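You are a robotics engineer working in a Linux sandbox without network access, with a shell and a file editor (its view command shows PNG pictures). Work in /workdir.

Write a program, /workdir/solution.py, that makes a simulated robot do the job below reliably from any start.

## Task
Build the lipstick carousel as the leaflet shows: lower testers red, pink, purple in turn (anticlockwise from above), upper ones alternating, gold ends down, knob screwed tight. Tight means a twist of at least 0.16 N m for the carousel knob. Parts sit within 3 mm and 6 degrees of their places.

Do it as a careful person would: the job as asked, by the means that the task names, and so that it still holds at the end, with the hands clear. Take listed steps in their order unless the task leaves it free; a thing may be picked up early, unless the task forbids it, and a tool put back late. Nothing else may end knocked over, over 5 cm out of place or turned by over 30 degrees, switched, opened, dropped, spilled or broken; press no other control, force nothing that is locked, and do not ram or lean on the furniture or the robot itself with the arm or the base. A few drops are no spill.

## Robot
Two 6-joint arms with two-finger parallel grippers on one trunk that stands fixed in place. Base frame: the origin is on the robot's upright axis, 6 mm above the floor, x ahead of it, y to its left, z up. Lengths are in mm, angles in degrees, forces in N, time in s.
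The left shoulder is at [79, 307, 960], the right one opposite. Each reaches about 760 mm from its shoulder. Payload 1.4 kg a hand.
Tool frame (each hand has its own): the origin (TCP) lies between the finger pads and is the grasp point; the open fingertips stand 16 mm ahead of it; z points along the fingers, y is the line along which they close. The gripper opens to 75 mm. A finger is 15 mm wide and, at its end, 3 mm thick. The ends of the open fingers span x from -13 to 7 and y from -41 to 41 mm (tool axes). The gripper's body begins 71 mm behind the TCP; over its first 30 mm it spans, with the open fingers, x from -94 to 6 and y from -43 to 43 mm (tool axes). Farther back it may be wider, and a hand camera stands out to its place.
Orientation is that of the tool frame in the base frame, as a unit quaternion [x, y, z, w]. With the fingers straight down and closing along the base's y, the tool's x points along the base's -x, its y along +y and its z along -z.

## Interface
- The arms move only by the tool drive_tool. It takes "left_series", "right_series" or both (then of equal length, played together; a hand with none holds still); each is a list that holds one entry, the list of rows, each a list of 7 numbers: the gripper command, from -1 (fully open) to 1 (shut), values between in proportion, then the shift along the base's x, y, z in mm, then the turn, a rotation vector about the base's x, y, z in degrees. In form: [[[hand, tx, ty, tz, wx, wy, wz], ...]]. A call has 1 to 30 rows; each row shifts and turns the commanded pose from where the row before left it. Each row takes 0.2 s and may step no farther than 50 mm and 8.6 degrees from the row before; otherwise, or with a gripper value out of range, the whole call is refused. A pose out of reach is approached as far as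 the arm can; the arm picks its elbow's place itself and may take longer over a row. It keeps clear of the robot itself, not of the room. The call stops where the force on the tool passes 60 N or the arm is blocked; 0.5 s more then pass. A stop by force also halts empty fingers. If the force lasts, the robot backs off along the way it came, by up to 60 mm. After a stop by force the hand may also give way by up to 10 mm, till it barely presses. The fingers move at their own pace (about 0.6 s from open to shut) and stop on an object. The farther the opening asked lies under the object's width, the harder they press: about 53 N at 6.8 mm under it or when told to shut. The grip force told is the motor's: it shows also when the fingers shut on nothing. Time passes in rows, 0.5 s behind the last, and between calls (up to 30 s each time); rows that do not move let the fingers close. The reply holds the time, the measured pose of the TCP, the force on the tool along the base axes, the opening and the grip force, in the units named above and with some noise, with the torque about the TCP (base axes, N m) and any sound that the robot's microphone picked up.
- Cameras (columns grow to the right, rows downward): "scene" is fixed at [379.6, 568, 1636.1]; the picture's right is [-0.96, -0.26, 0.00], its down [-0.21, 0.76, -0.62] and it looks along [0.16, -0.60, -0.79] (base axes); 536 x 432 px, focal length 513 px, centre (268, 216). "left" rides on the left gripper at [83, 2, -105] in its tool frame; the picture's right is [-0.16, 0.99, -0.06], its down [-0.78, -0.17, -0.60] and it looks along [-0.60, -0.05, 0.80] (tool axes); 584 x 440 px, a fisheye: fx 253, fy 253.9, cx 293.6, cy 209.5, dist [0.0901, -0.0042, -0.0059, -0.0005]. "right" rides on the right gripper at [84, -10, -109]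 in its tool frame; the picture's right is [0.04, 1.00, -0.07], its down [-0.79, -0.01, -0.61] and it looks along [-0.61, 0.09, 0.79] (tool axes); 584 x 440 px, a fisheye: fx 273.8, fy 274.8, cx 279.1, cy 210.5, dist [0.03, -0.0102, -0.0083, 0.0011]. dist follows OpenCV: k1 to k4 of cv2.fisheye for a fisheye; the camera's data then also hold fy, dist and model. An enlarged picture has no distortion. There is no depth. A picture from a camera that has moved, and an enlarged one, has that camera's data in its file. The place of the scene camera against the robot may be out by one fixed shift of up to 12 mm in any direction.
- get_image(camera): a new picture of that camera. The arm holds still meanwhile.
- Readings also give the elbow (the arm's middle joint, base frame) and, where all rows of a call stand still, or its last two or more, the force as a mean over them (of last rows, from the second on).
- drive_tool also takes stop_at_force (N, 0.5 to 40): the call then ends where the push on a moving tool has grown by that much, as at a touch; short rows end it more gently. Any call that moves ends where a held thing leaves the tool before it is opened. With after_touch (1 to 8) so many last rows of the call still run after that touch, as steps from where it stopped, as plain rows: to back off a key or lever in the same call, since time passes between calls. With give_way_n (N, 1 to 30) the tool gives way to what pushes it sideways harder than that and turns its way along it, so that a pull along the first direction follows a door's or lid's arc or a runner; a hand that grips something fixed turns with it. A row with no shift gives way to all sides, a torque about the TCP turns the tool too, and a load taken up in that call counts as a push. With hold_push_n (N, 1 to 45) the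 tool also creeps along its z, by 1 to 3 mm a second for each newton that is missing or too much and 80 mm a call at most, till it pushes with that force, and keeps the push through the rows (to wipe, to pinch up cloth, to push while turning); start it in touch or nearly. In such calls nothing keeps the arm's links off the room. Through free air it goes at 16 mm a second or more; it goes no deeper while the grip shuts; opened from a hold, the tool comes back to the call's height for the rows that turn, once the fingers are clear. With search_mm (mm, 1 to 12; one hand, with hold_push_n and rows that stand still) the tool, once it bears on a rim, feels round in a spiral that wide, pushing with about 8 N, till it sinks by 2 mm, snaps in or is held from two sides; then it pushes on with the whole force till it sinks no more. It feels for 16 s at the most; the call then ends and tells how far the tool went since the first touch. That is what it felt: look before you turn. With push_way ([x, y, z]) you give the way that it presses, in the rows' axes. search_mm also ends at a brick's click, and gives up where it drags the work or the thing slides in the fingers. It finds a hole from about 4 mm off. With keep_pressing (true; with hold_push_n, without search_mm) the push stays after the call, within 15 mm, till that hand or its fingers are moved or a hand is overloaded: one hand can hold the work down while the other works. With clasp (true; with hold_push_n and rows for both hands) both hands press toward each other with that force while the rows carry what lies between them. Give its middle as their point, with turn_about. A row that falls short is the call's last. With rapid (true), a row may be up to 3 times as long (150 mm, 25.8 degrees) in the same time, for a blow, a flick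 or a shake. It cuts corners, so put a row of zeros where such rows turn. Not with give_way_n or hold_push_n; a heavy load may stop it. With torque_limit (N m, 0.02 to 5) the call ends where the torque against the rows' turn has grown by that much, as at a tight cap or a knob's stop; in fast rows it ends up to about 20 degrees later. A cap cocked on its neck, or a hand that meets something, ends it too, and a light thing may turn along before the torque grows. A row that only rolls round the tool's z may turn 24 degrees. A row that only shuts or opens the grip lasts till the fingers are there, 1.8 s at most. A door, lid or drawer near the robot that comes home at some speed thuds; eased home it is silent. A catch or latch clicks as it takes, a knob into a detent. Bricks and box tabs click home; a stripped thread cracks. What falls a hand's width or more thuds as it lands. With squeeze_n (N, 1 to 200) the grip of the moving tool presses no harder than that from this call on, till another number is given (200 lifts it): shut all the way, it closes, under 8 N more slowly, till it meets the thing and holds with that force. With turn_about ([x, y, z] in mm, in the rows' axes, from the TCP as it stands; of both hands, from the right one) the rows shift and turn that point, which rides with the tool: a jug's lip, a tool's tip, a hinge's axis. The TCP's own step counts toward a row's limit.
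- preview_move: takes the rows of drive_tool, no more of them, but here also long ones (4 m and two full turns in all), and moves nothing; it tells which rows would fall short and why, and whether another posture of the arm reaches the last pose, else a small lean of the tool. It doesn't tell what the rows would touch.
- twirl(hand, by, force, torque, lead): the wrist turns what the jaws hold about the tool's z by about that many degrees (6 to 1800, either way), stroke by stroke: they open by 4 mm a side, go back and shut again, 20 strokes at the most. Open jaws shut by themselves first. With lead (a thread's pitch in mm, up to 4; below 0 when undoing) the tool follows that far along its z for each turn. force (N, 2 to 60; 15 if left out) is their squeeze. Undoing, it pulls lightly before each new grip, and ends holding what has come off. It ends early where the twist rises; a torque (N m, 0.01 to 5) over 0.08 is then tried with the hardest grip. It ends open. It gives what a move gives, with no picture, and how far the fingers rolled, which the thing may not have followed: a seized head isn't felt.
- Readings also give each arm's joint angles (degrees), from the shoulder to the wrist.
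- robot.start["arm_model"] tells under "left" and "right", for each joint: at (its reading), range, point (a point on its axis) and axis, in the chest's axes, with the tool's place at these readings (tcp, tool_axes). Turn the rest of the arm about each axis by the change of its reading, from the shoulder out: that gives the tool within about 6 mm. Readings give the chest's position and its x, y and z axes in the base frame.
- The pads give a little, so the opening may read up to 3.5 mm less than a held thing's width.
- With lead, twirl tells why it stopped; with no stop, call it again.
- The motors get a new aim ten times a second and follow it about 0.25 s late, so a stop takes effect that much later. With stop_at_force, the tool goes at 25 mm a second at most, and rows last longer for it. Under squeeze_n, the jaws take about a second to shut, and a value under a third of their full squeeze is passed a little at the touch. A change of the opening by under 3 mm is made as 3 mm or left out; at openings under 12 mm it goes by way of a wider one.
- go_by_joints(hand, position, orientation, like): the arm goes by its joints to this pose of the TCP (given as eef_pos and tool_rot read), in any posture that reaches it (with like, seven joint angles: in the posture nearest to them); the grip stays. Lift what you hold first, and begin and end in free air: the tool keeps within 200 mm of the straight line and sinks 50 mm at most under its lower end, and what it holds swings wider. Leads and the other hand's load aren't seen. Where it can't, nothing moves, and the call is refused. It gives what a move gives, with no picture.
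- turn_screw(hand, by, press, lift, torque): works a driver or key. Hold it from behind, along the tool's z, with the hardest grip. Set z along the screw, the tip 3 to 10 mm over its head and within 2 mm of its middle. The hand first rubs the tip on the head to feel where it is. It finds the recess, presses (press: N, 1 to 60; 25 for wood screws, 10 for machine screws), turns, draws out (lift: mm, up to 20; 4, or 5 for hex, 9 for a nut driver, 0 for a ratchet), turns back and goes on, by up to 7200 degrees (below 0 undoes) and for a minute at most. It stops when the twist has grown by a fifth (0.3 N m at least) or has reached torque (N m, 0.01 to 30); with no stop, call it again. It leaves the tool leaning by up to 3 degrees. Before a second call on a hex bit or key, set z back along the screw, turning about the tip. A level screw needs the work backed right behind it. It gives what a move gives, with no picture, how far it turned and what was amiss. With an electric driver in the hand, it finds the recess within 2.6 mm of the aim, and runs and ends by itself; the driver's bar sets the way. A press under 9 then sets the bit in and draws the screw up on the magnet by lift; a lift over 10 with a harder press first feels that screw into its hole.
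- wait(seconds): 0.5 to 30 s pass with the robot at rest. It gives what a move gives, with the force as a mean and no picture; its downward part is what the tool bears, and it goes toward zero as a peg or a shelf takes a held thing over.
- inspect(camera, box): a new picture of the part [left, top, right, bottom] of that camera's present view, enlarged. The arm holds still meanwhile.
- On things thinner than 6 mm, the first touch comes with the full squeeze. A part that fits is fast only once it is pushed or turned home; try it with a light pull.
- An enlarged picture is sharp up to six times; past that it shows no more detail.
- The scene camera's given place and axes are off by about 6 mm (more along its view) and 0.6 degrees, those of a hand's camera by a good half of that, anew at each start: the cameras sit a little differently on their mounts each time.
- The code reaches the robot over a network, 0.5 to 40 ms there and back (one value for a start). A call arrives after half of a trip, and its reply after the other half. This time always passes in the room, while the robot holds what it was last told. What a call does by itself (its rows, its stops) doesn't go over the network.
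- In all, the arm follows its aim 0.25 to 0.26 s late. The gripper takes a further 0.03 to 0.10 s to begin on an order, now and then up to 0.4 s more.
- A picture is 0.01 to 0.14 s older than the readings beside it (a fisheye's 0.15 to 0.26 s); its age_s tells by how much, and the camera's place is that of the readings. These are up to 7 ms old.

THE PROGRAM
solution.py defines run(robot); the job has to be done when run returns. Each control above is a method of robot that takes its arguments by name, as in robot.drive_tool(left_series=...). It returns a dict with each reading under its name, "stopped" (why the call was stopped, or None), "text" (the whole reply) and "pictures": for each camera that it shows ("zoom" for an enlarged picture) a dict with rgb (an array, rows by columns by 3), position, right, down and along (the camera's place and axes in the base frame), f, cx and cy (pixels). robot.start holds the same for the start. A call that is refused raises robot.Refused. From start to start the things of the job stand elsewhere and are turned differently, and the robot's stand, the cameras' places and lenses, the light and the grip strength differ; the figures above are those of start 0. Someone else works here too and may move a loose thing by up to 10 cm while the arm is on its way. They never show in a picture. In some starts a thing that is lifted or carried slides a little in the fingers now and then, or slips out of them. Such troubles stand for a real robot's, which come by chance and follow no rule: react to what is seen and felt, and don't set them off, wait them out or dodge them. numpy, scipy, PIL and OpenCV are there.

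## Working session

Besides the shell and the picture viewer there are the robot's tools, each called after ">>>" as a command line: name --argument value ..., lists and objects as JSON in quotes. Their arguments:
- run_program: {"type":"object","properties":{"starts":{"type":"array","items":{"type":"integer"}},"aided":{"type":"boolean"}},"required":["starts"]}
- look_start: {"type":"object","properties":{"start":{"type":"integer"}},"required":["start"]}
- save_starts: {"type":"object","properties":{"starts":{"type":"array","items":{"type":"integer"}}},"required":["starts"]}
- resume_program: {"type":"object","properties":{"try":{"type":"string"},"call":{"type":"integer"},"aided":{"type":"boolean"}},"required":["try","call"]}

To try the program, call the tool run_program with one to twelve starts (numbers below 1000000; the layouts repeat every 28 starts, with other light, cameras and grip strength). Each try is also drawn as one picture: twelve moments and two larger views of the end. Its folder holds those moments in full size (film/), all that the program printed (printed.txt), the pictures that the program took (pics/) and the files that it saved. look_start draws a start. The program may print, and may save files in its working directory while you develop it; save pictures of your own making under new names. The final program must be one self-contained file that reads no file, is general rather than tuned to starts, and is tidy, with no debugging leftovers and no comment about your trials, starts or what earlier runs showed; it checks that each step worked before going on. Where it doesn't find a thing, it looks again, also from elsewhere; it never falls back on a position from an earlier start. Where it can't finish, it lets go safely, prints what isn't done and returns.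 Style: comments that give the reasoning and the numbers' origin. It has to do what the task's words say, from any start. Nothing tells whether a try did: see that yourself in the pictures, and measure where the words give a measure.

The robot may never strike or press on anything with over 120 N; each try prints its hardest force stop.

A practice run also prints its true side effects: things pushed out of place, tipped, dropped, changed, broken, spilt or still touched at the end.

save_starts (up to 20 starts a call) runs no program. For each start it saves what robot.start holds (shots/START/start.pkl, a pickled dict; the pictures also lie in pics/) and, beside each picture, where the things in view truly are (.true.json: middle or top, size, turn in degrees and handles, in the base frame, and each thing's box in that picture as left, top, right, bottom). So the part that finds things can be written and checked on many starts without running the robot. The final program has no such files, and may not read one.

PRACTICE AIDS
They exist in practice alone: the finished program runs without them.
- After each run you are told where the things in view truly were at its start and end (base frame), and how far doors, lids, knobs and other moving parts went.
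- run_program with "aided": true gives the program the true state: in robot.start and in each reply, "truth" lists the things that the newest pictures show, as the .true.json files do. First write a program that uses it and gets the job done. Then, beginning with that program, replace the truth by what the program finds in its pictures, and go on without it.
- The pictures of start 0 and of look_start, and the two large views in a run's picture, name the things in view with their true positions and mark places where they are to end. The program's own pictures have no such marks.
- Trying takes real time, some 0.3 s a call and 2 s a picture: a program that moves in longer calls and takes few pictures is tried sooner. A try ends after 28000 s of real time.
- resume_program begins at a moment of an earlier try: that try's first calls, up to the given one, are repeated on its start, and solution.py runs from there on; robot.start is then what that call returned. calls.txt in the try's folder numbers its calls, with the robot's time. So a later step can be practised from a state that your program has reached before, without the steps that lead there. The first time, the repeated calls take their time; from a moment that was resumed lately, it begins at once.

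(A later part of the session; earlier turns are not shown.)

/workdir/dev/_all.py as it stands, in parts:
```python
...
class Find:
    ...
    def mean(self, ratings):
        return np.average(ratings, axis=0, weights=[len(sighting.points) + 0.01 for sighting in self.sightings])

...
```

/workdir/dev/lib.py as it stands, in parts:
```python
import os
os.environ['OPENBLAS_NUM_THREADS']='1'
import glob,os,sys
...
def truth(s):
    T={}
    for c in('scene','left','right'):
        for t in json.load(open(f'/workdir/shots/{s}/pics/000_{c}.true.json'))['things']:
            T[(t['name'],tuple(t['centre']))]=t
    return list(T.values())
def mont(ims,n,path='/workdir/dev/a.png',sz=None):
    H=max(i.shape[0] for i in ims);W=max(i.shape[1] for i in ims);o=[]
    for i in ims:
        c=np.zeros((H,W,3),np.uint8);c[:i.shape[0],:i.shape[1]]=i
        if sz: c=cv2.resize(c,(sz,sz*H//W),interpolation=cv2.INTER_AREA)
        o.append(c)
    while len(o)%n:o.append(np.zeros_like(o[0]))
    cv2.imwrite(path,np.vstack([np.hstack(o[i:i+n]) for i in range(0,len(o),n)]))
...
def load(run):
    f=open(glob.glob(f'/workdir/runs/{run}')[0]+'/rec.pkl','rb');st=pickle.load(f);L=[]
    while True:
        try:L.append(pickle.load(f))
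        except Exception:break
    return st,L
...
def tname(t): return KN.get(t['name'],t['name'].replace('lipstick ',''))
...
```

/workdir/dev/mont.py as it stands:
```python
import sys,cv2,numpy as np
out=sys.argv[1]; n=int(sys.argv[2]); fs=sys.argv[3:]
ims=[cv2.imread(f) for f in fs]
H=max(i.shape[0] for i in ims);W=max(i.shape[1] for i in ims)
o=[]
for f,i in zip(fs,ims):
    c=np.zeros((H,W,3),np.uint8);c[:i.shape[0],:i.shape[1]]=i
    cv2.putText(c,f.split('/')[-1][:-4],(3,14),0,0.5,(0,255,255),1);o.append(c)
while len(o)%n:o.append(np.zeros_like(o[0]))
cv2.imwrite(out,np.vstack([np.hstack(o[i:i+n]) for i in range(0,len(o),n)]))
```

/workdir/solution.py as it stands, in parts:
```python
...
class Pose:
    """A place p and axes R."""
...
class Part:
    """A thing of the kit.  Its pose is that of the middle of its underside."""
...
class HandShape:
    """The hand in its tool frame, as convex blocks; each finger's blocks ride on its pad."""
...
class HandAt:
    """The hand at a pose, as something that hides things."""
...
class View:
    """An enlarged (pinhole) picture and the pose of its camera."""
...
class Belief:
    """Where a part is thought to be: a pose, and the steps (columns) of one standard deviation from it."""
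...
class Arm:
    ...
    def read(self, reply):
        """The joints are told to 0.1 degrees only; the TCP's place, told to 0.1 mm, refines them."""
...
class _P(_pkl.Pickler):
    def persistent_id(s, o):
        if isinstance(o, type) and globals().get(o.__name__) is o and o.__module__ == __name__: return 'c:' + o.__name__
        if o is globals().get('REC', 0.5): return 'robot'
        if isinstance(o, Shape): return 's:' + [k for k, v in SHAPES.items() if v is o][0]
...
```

View /workdir/start0/pics/000_scene.png

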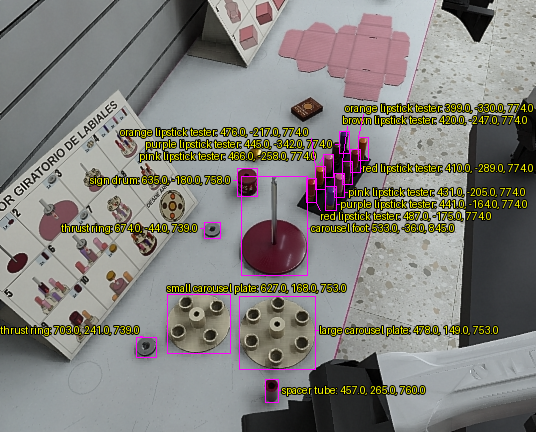

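```bash
cd /workdir && ls runs/012_start28 | tr '\n' ' '; ls runs/012_start28/film; cd runs/012_start28; python ../../dev/mont.py /tmp/a.png 4 d_0046_0* d_0054_0* d_0054_1* d_0068_0* d_0085_0* d_0085_1* $(ls d_020*_[01]* d_021*_[01]* | head -6)
```

```text
calls.txt ck_118.pkl ck_149.pkl ck_182.pkl ck_215.pkl ck_38.pkl ck_61.pkl ck_92.pkl d_0042_0_ring.jpg d_0044_0_ring.jpg d_0046_0_ring.jpg d_0051_0_ring_foot.jpg d_0051_1_ring_foot.jpg d_0054_0_ring_foot.jpg d_0054_1_ring_foot.jpg d_0061_0_ring.jpg d_0061_1_ring.jpg d_0064_0_large_plate.jpg d_0066_0_large_plate.jpg d_0068_0_large_plate.jpg d_0073_0_large_plate_foot.jpg d_0073_1_large_plate_foot.jpg d_0076_0_large_plate_foot.jpg d_0076_1_large_plate_foot.jpg d_0079_0_large_plate_foot.jpg d_0079_1_large_plate_foot.jpg d_0082_0_large_plate_foot.jpg d_0082_1_large_plate_foot.jpg d_0085_0_large_plate_foot.jpg d_0085_1_large_plate_foot.jpg d_0092_0_large_plate.jpg d_0092_1_large_plate.jpg d_0097_0_pink_tester.jpg d_0099_0_pink_tester.jpg d_0101_0_pink_tester.jpg d_0106_0_pink_tester_large_plate.jpg d_0106_1_pink_tester_large_plate.jpg d_0109_0_pink_tester_large_plate.jpg d_0109_1_pink_tester_large_plate.jpg d_0112_0_pink_tester_large_plate.jpg d_0112_1_pink_tester_large_plate.jpg d_0118_0_pink_tester.jpg d_0118_1_pink_tester.jpg d_0127_0_large_plate.jpg d_0127_1_large_plate.jpg d_0130_0_red_tester.jpg d_0132_0_red_tester.jpg d_0137_0_red_tester_large_plate.jpg d_0137_1_red_tester_large_plate.jpg d_0140_0_red_tester_large_plate.jpg d_0140_1_red_tester_large_plate.jpg d_0143_0_red_tester_large_plate.jpg d_0143_1_red_tester_large_plate.jpg d_0149_0_red_tester.jpg d_0149_1_red_tester.jpg d_0152_0_purple_tester.jpg d_0154_0_purple_tester.jpg d_0156_0_purple_tester.jpg d_0161_0_purple_tester_large_plate.jpg d_0161_1_purple_tester_large_plate.jpg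 d_0164_0_purple_tester_large_plate.jpg d_0164_1_purple_tester_large_plate.jpg d_0167_0_purple_tester_large_plate.jpg d_0167_1_purple_tester_large_plate.jpg d_0170_0_purple_tester_large_plate.jpg d_0170_1_purple_tester_large_plate.jpg d_0173_0_purple_tester_large_plate.jpg d_0173_1_purple_tester_large_plate.jpg d_0176_0_purple_tester_large_plate.jpg d_0176_1_purple_tester_large_plate.jpg d_0182_0_purple_tester.jpg d_0182_1_purple_tester.jpg d_0191_0_large_plate.jpg d_0191_1_large_plate.jpg d_0194_0_pink_tester.jpg d_0196_0_pink_tester.jpg d_0198_0_pink_tester.jpg d_0200_0_pink_tester.jpg d_0206_0_pink_tester_large_plate.jpg d_0206_1_pink_tester_large_plate.jpg d_0209_0_pink_tester_large_plate.jpg d_0209_1_pink_tester_large_plate.jpg d_0215_0_pink_tester.jpg d_0215_1_pink_tester.jpg d_0224_0_large_plate.jpg d_0224_1_large_plate.jpg d_0227_0_red_tester.jpg d_0229_0_red_tester.jpg d_0231_0_red_tester.jpg d_0233_0_red_tester.jpg film film.png log.txt pics printed.txt rec.pkl solution.py 00_0s.png
01_17s.png
02_34s.png
03_68s.png
04_90s.png
05_110s.png
06_132s.png
07_157s.png
08_187s.png
09_211s.png
10_249s.png
11_286s.png
```

View /tmp/a.png

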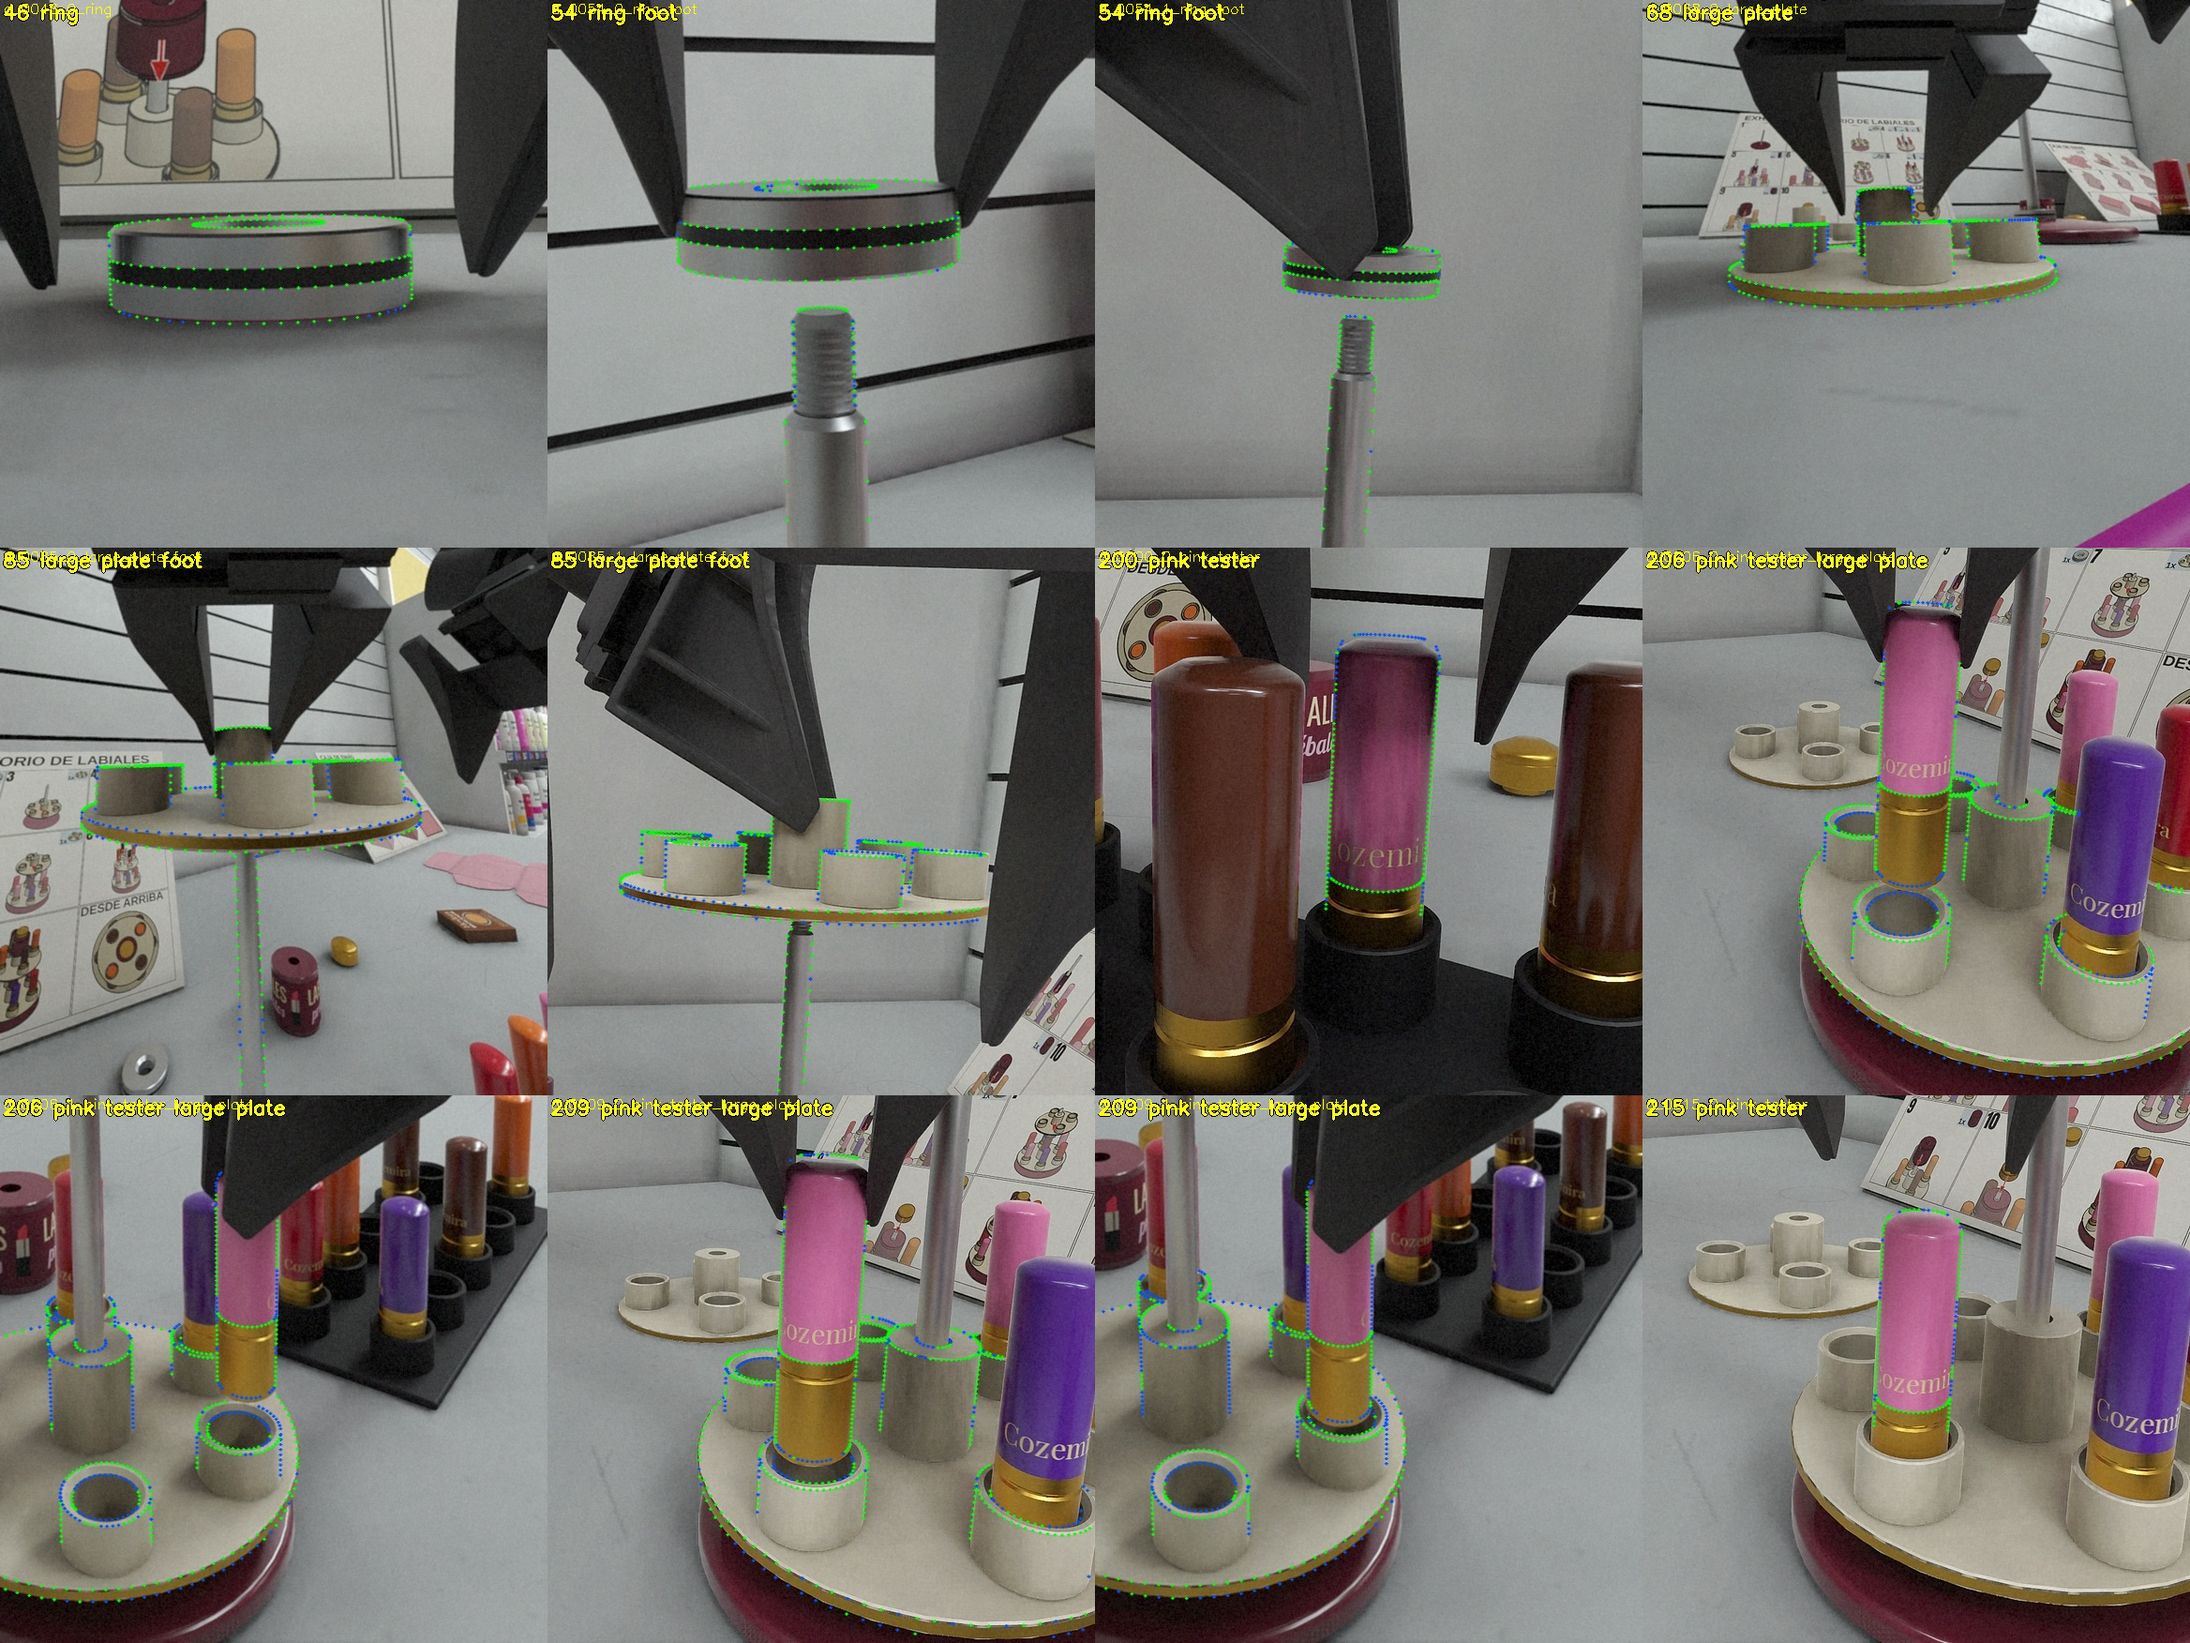

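```bash
cd /workdir/dev && cat > t23.py <<'E'
from lib import *
D={}
for s in range(28):
    T=truth(s)
    f=[t for t in T if t['name']=='carousel foot'][0]
    k=f['size'][0]/136
    if s<2: print(f)
    for t in T: D.setdefault(tname(t).split()[-1] if 'tester' in t['name'] else tname(t),[]).append(np.array(t['size'])/k)
for n,v in D.items(): print(n,np.mean(v,0),np.std(v,0),len(v))
E
python t23.py; cat dims.py | head -100
```

```text
{'name': 'carousel foot', 'centre': [533.0, -36.0, 845.0], 'size': [139.0, 139.0, 222.0], 'yaw': -87.0, 'tilt': 0, 'foot_top_z': [734.0, 956.0], 'box': [435, 212, 515, 322]}
{'name': 'carousel foot', 'centre': [523.0, 62.0, 860.0], 'size': [138.0, 138.0, 221.0], 'yaw': -107.0, 'tilt': 0, 'foot_top_z': [749.0, 971.0], 'box': [437, 232, 523, 347]}
foot [136.   136.   217.55] [0.   0.   0.48] 28
ring [34.14 32.32  8.99] [0.33 0.26 0.35] 54
large plate [138.01 138.01  35.95] [0.26 0.26 0.31] 28
spacer [21.93 20.82 50.02] [0.32 0.28 0.23] 28
small plate [118.12 118.12  35.95] [0.45 0.45 0.31] 28
drum [44.08 41.79 46.05] [0.29 0.3  0.26] 28
tester [18.93 18.93 70.03] [0.3  0.3  0.31] 254
from lib import *
import scipy.sparse as sp
P=dict(fR=68,fz1=7.5,fr2=67.4,fz2=9.3,fr3=66,fz3=10,fz4=10.5,pR=5,pz=203.5,tR=3.7,pH=217.6,tr2=3,
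 rR=16.3,rc=15.7,rb0=3.5,rb1=5.5,rH=9.05,rh=7,ri=5.4,riz=7.4,rz=8.4,
 sR=10.4,sH=50,dR=21,dH=46,di=5.4,dL=21.4,
 kR=15,kz1=13,kr2=14.3,kz2=15,kr3=12.5,kz3=16.3,kH=17,
 eg=9,ez=23,eR=9.2,ez1=66.5,er2=8.5,ez2=68.6,er3=6.5,ez3=69.8,
 cR=12.7,cH=18,cc=11.2,ci=9.7,ciz=16.5,LR=69,SR=59,th=3.3,hR=13,hH=36,hi=5.4,Lp=50,Sp=40,Lt=68.6,St=58.6)
FIX=dict(fR=.02,pH=.3,rH=.1,sH=.1,dH=.1,hH=.1,LR=.15,SR=.15,rR=.07,sR=.07,dR=.07,ez3=.1,eR=.06)
def prof(kind,p):
    g=type('o',(),p)
    if kind=='foot': return [[(0,0,0,None),(g.fR,0,0,"maroon"),(g.fR,g.fz1,0,None),(g.fr2,g.fz2,0,None),(g.fr3,g.fz3,0,"maroon"),(g.pR,g.fz4,0,None),(g.pR,g.pz,0,None),(g.tR,g.pz+1.8,0,None),(g.tR,g.pH-1.2,0,None),(g.tr2,g.pH,0,None),(0,g.pH,0,None)]],0
    if kind=='ring': return [[(g.ri,1.6,0,None),(g.rh,0,1,"steel"),(g.rc,0,0,None),(g.rR,g.rH-g.rz,0,"steel"),(g.rR,g.rb0,1,"black"),(g.rR,g.rb1,1,"steel"),(g.rR,g.rz,0,None),(g.rc,g.rH,0,"steel"),(g.rh,g.rH,1,None),(g.ri,g.riz,1,None),(g.ri,1.6,0,None)]],0
    if kind=='spacer': return [[(5.4,1.6,0,None),(7,0,0,"maroon"),(g.sR,0,0,"maroon"),(g.sR,g.sH,0,"maroon"),(7,g.sH,0,None),(5.4,48.4,0,None)]],0
    if kind=='drum': return [[(5.4,1.6,0,None),(7,0,0,"maroon"),(g.dR,0,0,"maroon"),(g.dL,4,0,"maroon"),(g.dL,42,0,"maroon"),(g.dR,g.dH,0,"maroon"),(g.di,g.dH,1,None),(g.di,36,0,None)]],0
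    if kind=='knob': return [[(4,8,0,None),(4,1.5,0,None),(5.5,0,1,"gold"),(g.kR,0,0,"gold"),(g.kR,g.kz1,0,None),(g.kr2,g.kz2,0,None),(g.kr3,g.kz3,0,"gold"),(0,g.kz3+.4,0,None)]],0
    if kind=='tester': return [[(0,15,0,"gold"),(g.eg,15.,0,"gold"),(g.eR,g.ez,1,"cap"),(g.eR,g.ez1,0,None),(g.er2,g.ez2,0,None),(g.er3,g.ez3,0,"cap"),(0,70,0,None)]],0
    R,pp,Rt=(g.LR,g.Lp,g.Lt) if kind[0]=='l' else (g.SR,g.Sp,g.St)
    return [[(5.4,1.6,0,None),(7,0,1,"cream"),(R,0,1,"gold"),(Rt,g.th,1,"cream"),(g.hR,g.th,0,"cream"),(g.hR,g.hH,1,"cream"),(g.hi,g.hH,1,None),(g.hi,26,0,None)],[(g.cR,g.th,0,"cream"),(g.cR,g.cH,1,None),(g.cc,g.cH,0,None),(g.ci,g.ciz,1,None),(g.ci,g.th,0,None)]],pp
def setshapes():
    for k in SHAPES:
        pr,pp=prof(k,P)
        if 'plate' in k:
            n=6 if k[0]=='l' else 4;c=[pp*level(360*i/n) for i in range(n)]
            sh=Shape([(0,0,pr[0])]+[(x,y,pr[1]) for x,y,_ in c],[(0,0,pr[0][3][0],0,P['th']),(0,0,P['hR'],P['th'],P['hH'])]+[(x,y,P['cR'],P['th'],P['cH']) for x,y,_ in c],c)
        elif k=='foot': sh=Shape([(0,0,pr[0])],SHAPES[k].solids)
        else: sh=plain_shape(pr[0])
        SHAPES[k].__dict__.update(sh.__dict__)
setshapes()
st,log=pickle.load(open('../runs/007_start4/log.pkl','rb'));log6=pickle.load(open('../runs/006_start4/log.pkl','rb'))[1]
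K={a:Kinematics(st,a) for a in('left','right')}
K['left'].errors[:17]=[1.11,.16,-.02,-2.1,-.99,-.47,.07,.02,.15,.87,.1,-1.91,-.48,.97,.36,0,0]
K['right'].errors[:17]=[-1.18,.73,-.38,1.63,.94,-2.9,.06,0,.54,.74,.12,.41,1.31,3.18,.28,-.4,-.08]
s=1.072
def view(l):
    a=l['cam'];rd=rd_of(l);m=(rd.pose.inverse()@cam_of(l['pic'])).plus(K[a].errors[MOUNT]);T=K[a].truth(rd)
    g=np.median(log[35 if a=='left' else 15]['pic']['rgb'][:100].reshape(-1,3),0)
    v=View(l['pic'],T@m,g.mean()/g,[HandAt(HandShape(m),T,rd.opening-5)]);v.spread=np.array([1,1,1,.15,.15,.15]);v.base=v.pose;return v
L=[(l,i>=17) for i,l in enumerate(log) if i>8 and (l['tag']!='wide' or i in(12,14,22))]+[(l,False) for i,l in enumerate(log6) if i in(0,1,16,17,27,28,29,30,38,42,46,50,53,54,69,70,80,81,82,83,84,90,93,95,99)]
V=[(view(l),m) for l,m in L]
parts=[]
for t in truth(4):
    n=t['name'];k={'carousel foot':'foot','thrust ring':'ring','large carousel plate':'large plate','small carousel plate':'small plate','spacer tube':'spacer','sign drum':'drum'}.get(n,'tester')
    parts.append(Part(k,Pose(np.r_[t['centre'][:2],t['foot_top_z'][0]]+[3,-11,-8],turn([0,0,{'large plate':28,'small plate':46}.get(k,0)])),s,n.split()[0] if k=='tester' else None))
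parts.append(Part('tester',Pose([496+3,-283-11,740]),s,'brown'))
v=view(log6[93]);g=cv2.morphologyEx((v.paint('gold')>.5).astype(np.uint8),cv2.MORPH_OPEN,np.ones((5,5)));n,lab,stt,cen=cv2.connectedComponentsWithStats(g)
c=[v.on_level(c,745) for c in cen[1:]];c=min(c,key=lambda c:norm(c[:2]-[690,-180]));print('knob',c)
parts.append(Part('knob',Pose([*c[:2],736]),s))
SS=[]
for v,moved in V:
    ps=[p for p in parts if not(moved and p.kind=='drum')]
    for p in ps:
        if v.pose.into(p.middle)[2]<60 or not (v.covers(v.project(p.middle)) or v.covers(v.project(p.top))) or p.radius*v.f/v.pose.into(p.middle)[2]<14: continue
        q=spot(v,p,Belief(p.pose,2.5,1.5,0.1,2 if 'plate' in p.kind else 0),ps)
        if q.edges>.55 and len(q.points)>30: q.part=p;SS.append(q)
    v._paints={};v._hsv=None;v.field=None
print(len(SS),{k:sum(q.part.kind==k for q in SS) for k in SHAPES})
views=list({id(q.view):q.view for q in SS}.values());names=list(P);P0=dict(P);pose0={p:p.pose for p in parts}
for it in range(12):
    n=6*(len(parts)+len(views))+len(names);H=np.zeros((n,n));g=np.zeros(n);b=n-len(names)
    zt=np.mean([p.pose.p[2] for p in parts if p.kind!='tester'])
    for i,p in enumerate(parts):
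        w=1/np.array([10,10,3 if p.kind=='tester' else .3,*[1 if p.kind=='tester' else .1]*2,10 if 'plate' in p.kind else .01])**2;o=p.pose.minus(pose0[p]);o[2]=p.pose.p[2]-zt-(4 if p.kind=='tester' else 0)
        H[6*i:6*i+6,6*i:6*i+6]+=np.diag(w);g[6*i:6*i+6]+=w*o
    for i,v in enumerate(views,len(parts)):
        w=1/v.spread**2;H[6*i:6*i+6,6*i:6*i+6]+=np.diag(w);g[6*i:6*i+6]+=w*v.pose.minus(v.expected)
    for i,k in enumerate(names):
        w=1/FIX.get(k,.7)**2;H[b+i,b+i]+=w;g[b+i]+=w*(P[k]-P0[k])
    DV={}
    for kind in SHAPES:
        A=lambda pr:[np.array([c[:2] for c in x],float) for x in pr]
        p0,pp0=prof(kind,P);DV[kind]=[]
        for k in names:
            p1,pp1=prof(kind,{**P,k:P[k]+1});DV[kind].append(([a-c for a,c in zip(A(p1),A(p0))],pp1-pp0))
    for q in SS:
        if it>1: q.trace();q.match(4 if it<7 else 2.5)
        if q.part.kind=='tester': q.strength=q.strength*(q.ids>1.2)
        m,jp,jv,_=q.equations([30,10,5,4,4,3,3,2,2,2,2,2][it]);sl=jp[:,:3]@q.part.pose.R*s
        cup=q.ids>=100;cen=np.zeros((len(m),3))
        if cup.any(): C=q.part.shape.cups;cen[cup]=C[np.argmin(norm(q.points[cup,None,:2]-C[:,:2]),1)]
        er=unit((q.points-cen)*[1,1,0]);lo=np.floor(q.ids%100).astype(int);hi=np.ceil(q.ids%100).astype(int);Jp=np.zeros((len(m),len(names)))
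        for j,(dv,dp) in enumerate(DV[q.part.kind]):
            d=np.zeros((len(m),2));d[~cup]=(dv[0][lo[~cup]]+dv[0][hi[~cup]])/2
            if cup.any(): d[cup]=(dv[1][lo[cup]]+dv[1][hi[cup]])/2
            Jp[:,j]=np.sum(sl*(er*d[:,:1]+UP*d[:,1:]+dp*unit(cen*[1,1,0])),1)
        i=parts.index(q.part);k=views.index(q.view)+len(parts);idx=np.r_[6*i:6*i+6,6*k:6*k+6,b:n];Jm=np.c_[jp,jv,Jp]
        H[np.ix_(idx,idx)]+=Jm.T@Jm;g[idx]+=Jm.T@m
    d=-np.linalg.solve(H,g)
    for i,t in enumerate(parts+views): t.pose=t.pose.plus(d[6*i:6*i+6])
    for i,k in enumerate(names): P[k]+=d[b+i]
    setshapes()
sd=np.sqrt(np.diag(np.linalg.inv(H)))[b:]
print(' '.join(f'{k}={P[k]:.2f}({e:.2f})' for k,e in zip(names,sd)))
for p in parts: print(p,p.pose.p,turn_of(p.pose.R),np.round(np.mean([q.share() for q in SS if q.part is p] or [0]),2))
print(np.std([v.pose.minus(v.expected) for v in views],0))
```

```bash
cd /workdir/dev && cat > replay.py <<'E'
"""replay.py RUN : runs the run's own solution on its record, saves each measure() call as plain data"""
import os,sys,pickle,tempfile,numpy as np
os.environ['OPENBLAS_NUM_THREADS']='1'
run=sys.argv[1];d='/workdir/runs/'+run
f=open(d+'/rec.pkl','rb');st=pickle.load(f)
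class End(BaseException):pass
class R:
    start=st;n=0
    class Refused(Exception):pass
    def __getattr__(s,name):
        def call(**k):
            try:nm,kk,r=pickle.load(f)
            except Exception: raise End
            assert nm==name,(nm,name,R.n);R.n+=1;return r
        return call
G={'__name__':'sol'};exec(compile(open(d+'/solution.py').read(),'sol','exec'),G);G['_LOG'][0]=False
out=[];m=G['measure'];pp=lambda p:(p.p.copy(),p.R.copy())
pt=lambda p:dict(kind=p.kind,colour=p.colour,pose=pp(p.pose),sunk=p.sunk,scale=p.scale)
def measure(views,beliefs,others,*a,**k):
    e=dict(n=R.n,parts=[pt(p) for p in others],beliefs={others.index(p):(pp(b.pose),b.steps) for p,b in beliefs.items()},
      views=[dict(pic=dict(rgb=v.rgb,f=v.f,cx=v.centre[0]+.5,cy=v.centre[1]+.5),pose=pp(v.expected),gains=v.gains.copy(),spread=v.spread,side=v.arm.side,
         hands=[(pp(a.seen_mount),pp(a.pose),a.opening) for a in(v.arm,v.arm.other)]) for v in views])
    t=m(views,beliefs,others,*a,**k);e['twins']={others.index(p):pp(q.pose) for p,q in t.items()};e['vposes']=[pp(v.pose) for v in views];out.append(e);return t
G['measure']=measure
try:G['_run'](R())
except (End,Exception) as e:print('ended',repr(e))
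pickle.dump((st.get('truth'),out),open('/tmp/m_%s.pkl'%run,'wb'));print(len(out))
E
(python replay.py 012_start28 & python replay.py 012_start30; wait)
cat >> lib.py <<'E'
def measures(run):
    "recorded measure() calls, rebuilt with the present classes"
    T,out=pickle.load(open('/tmp/m_%s.pkl'%run,'rb'))
    for e in out:
        parts=[]
        for d in e['parts']:
            p=Part(d['kind'],Pose(*d['pose']),d['scale'],d['colour']);p.sunk=d['sunk'];parts.append(p)
        views=[]
        for d in e['views']:
            v=View(d['pic'],Pose(*d['pose']),d['gains'],[HandAt(HandShape(Pose(*m)),Pose(*p),o) for m,p,o in d['hands']]);v.spread=d['spread'];views.append(v)
        B={}
        for i,(p,steps) in e['beliefs'].items():
            b=Belief(Pose(*p),1,1);b.steps=steps;b.inverse=np.linalg.inv(steps);B[parts[i]]=b
        yield e,views,B,parts
E
cat > t24.py <<'E'
from lib import *
T,out=pickle.load(open('/tmp/m_012_start28.pkl','rb'));print(T[0]['size'],out[0]['parts'][0]['scale'])
E={e['n']:e for e in out}
def crop(n,i,x,y,w): 
    im=E[n]['views'][i]['pic']['rgb'][::-1,::-1,::-1][y:y+w,x:x+w];return cv2.resize((255*(im/255)**.7).astype(np.uint8),(600,600),interpolation=cv2.INTER_CUBIC)
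mont([crop(206,0,200,230,230),crop(206,1,20,370,200),crop(200,0,390,160,140),crop(215,0,230,300,280),crop(85,1,60,220,240),crop(200,0,40,80,330)],3,'/tmp/a.png')
E
python t24.py
```

```text
ended Stopped('the right arm stopped: stopped in row 6 (right hand): the held thing left the tool; the commanded pose is now the measured one')
52
ended Trouble('the purple tester could not be lined up')
65
[139.0, 139.0, 222.0] 1.013304774419674
```

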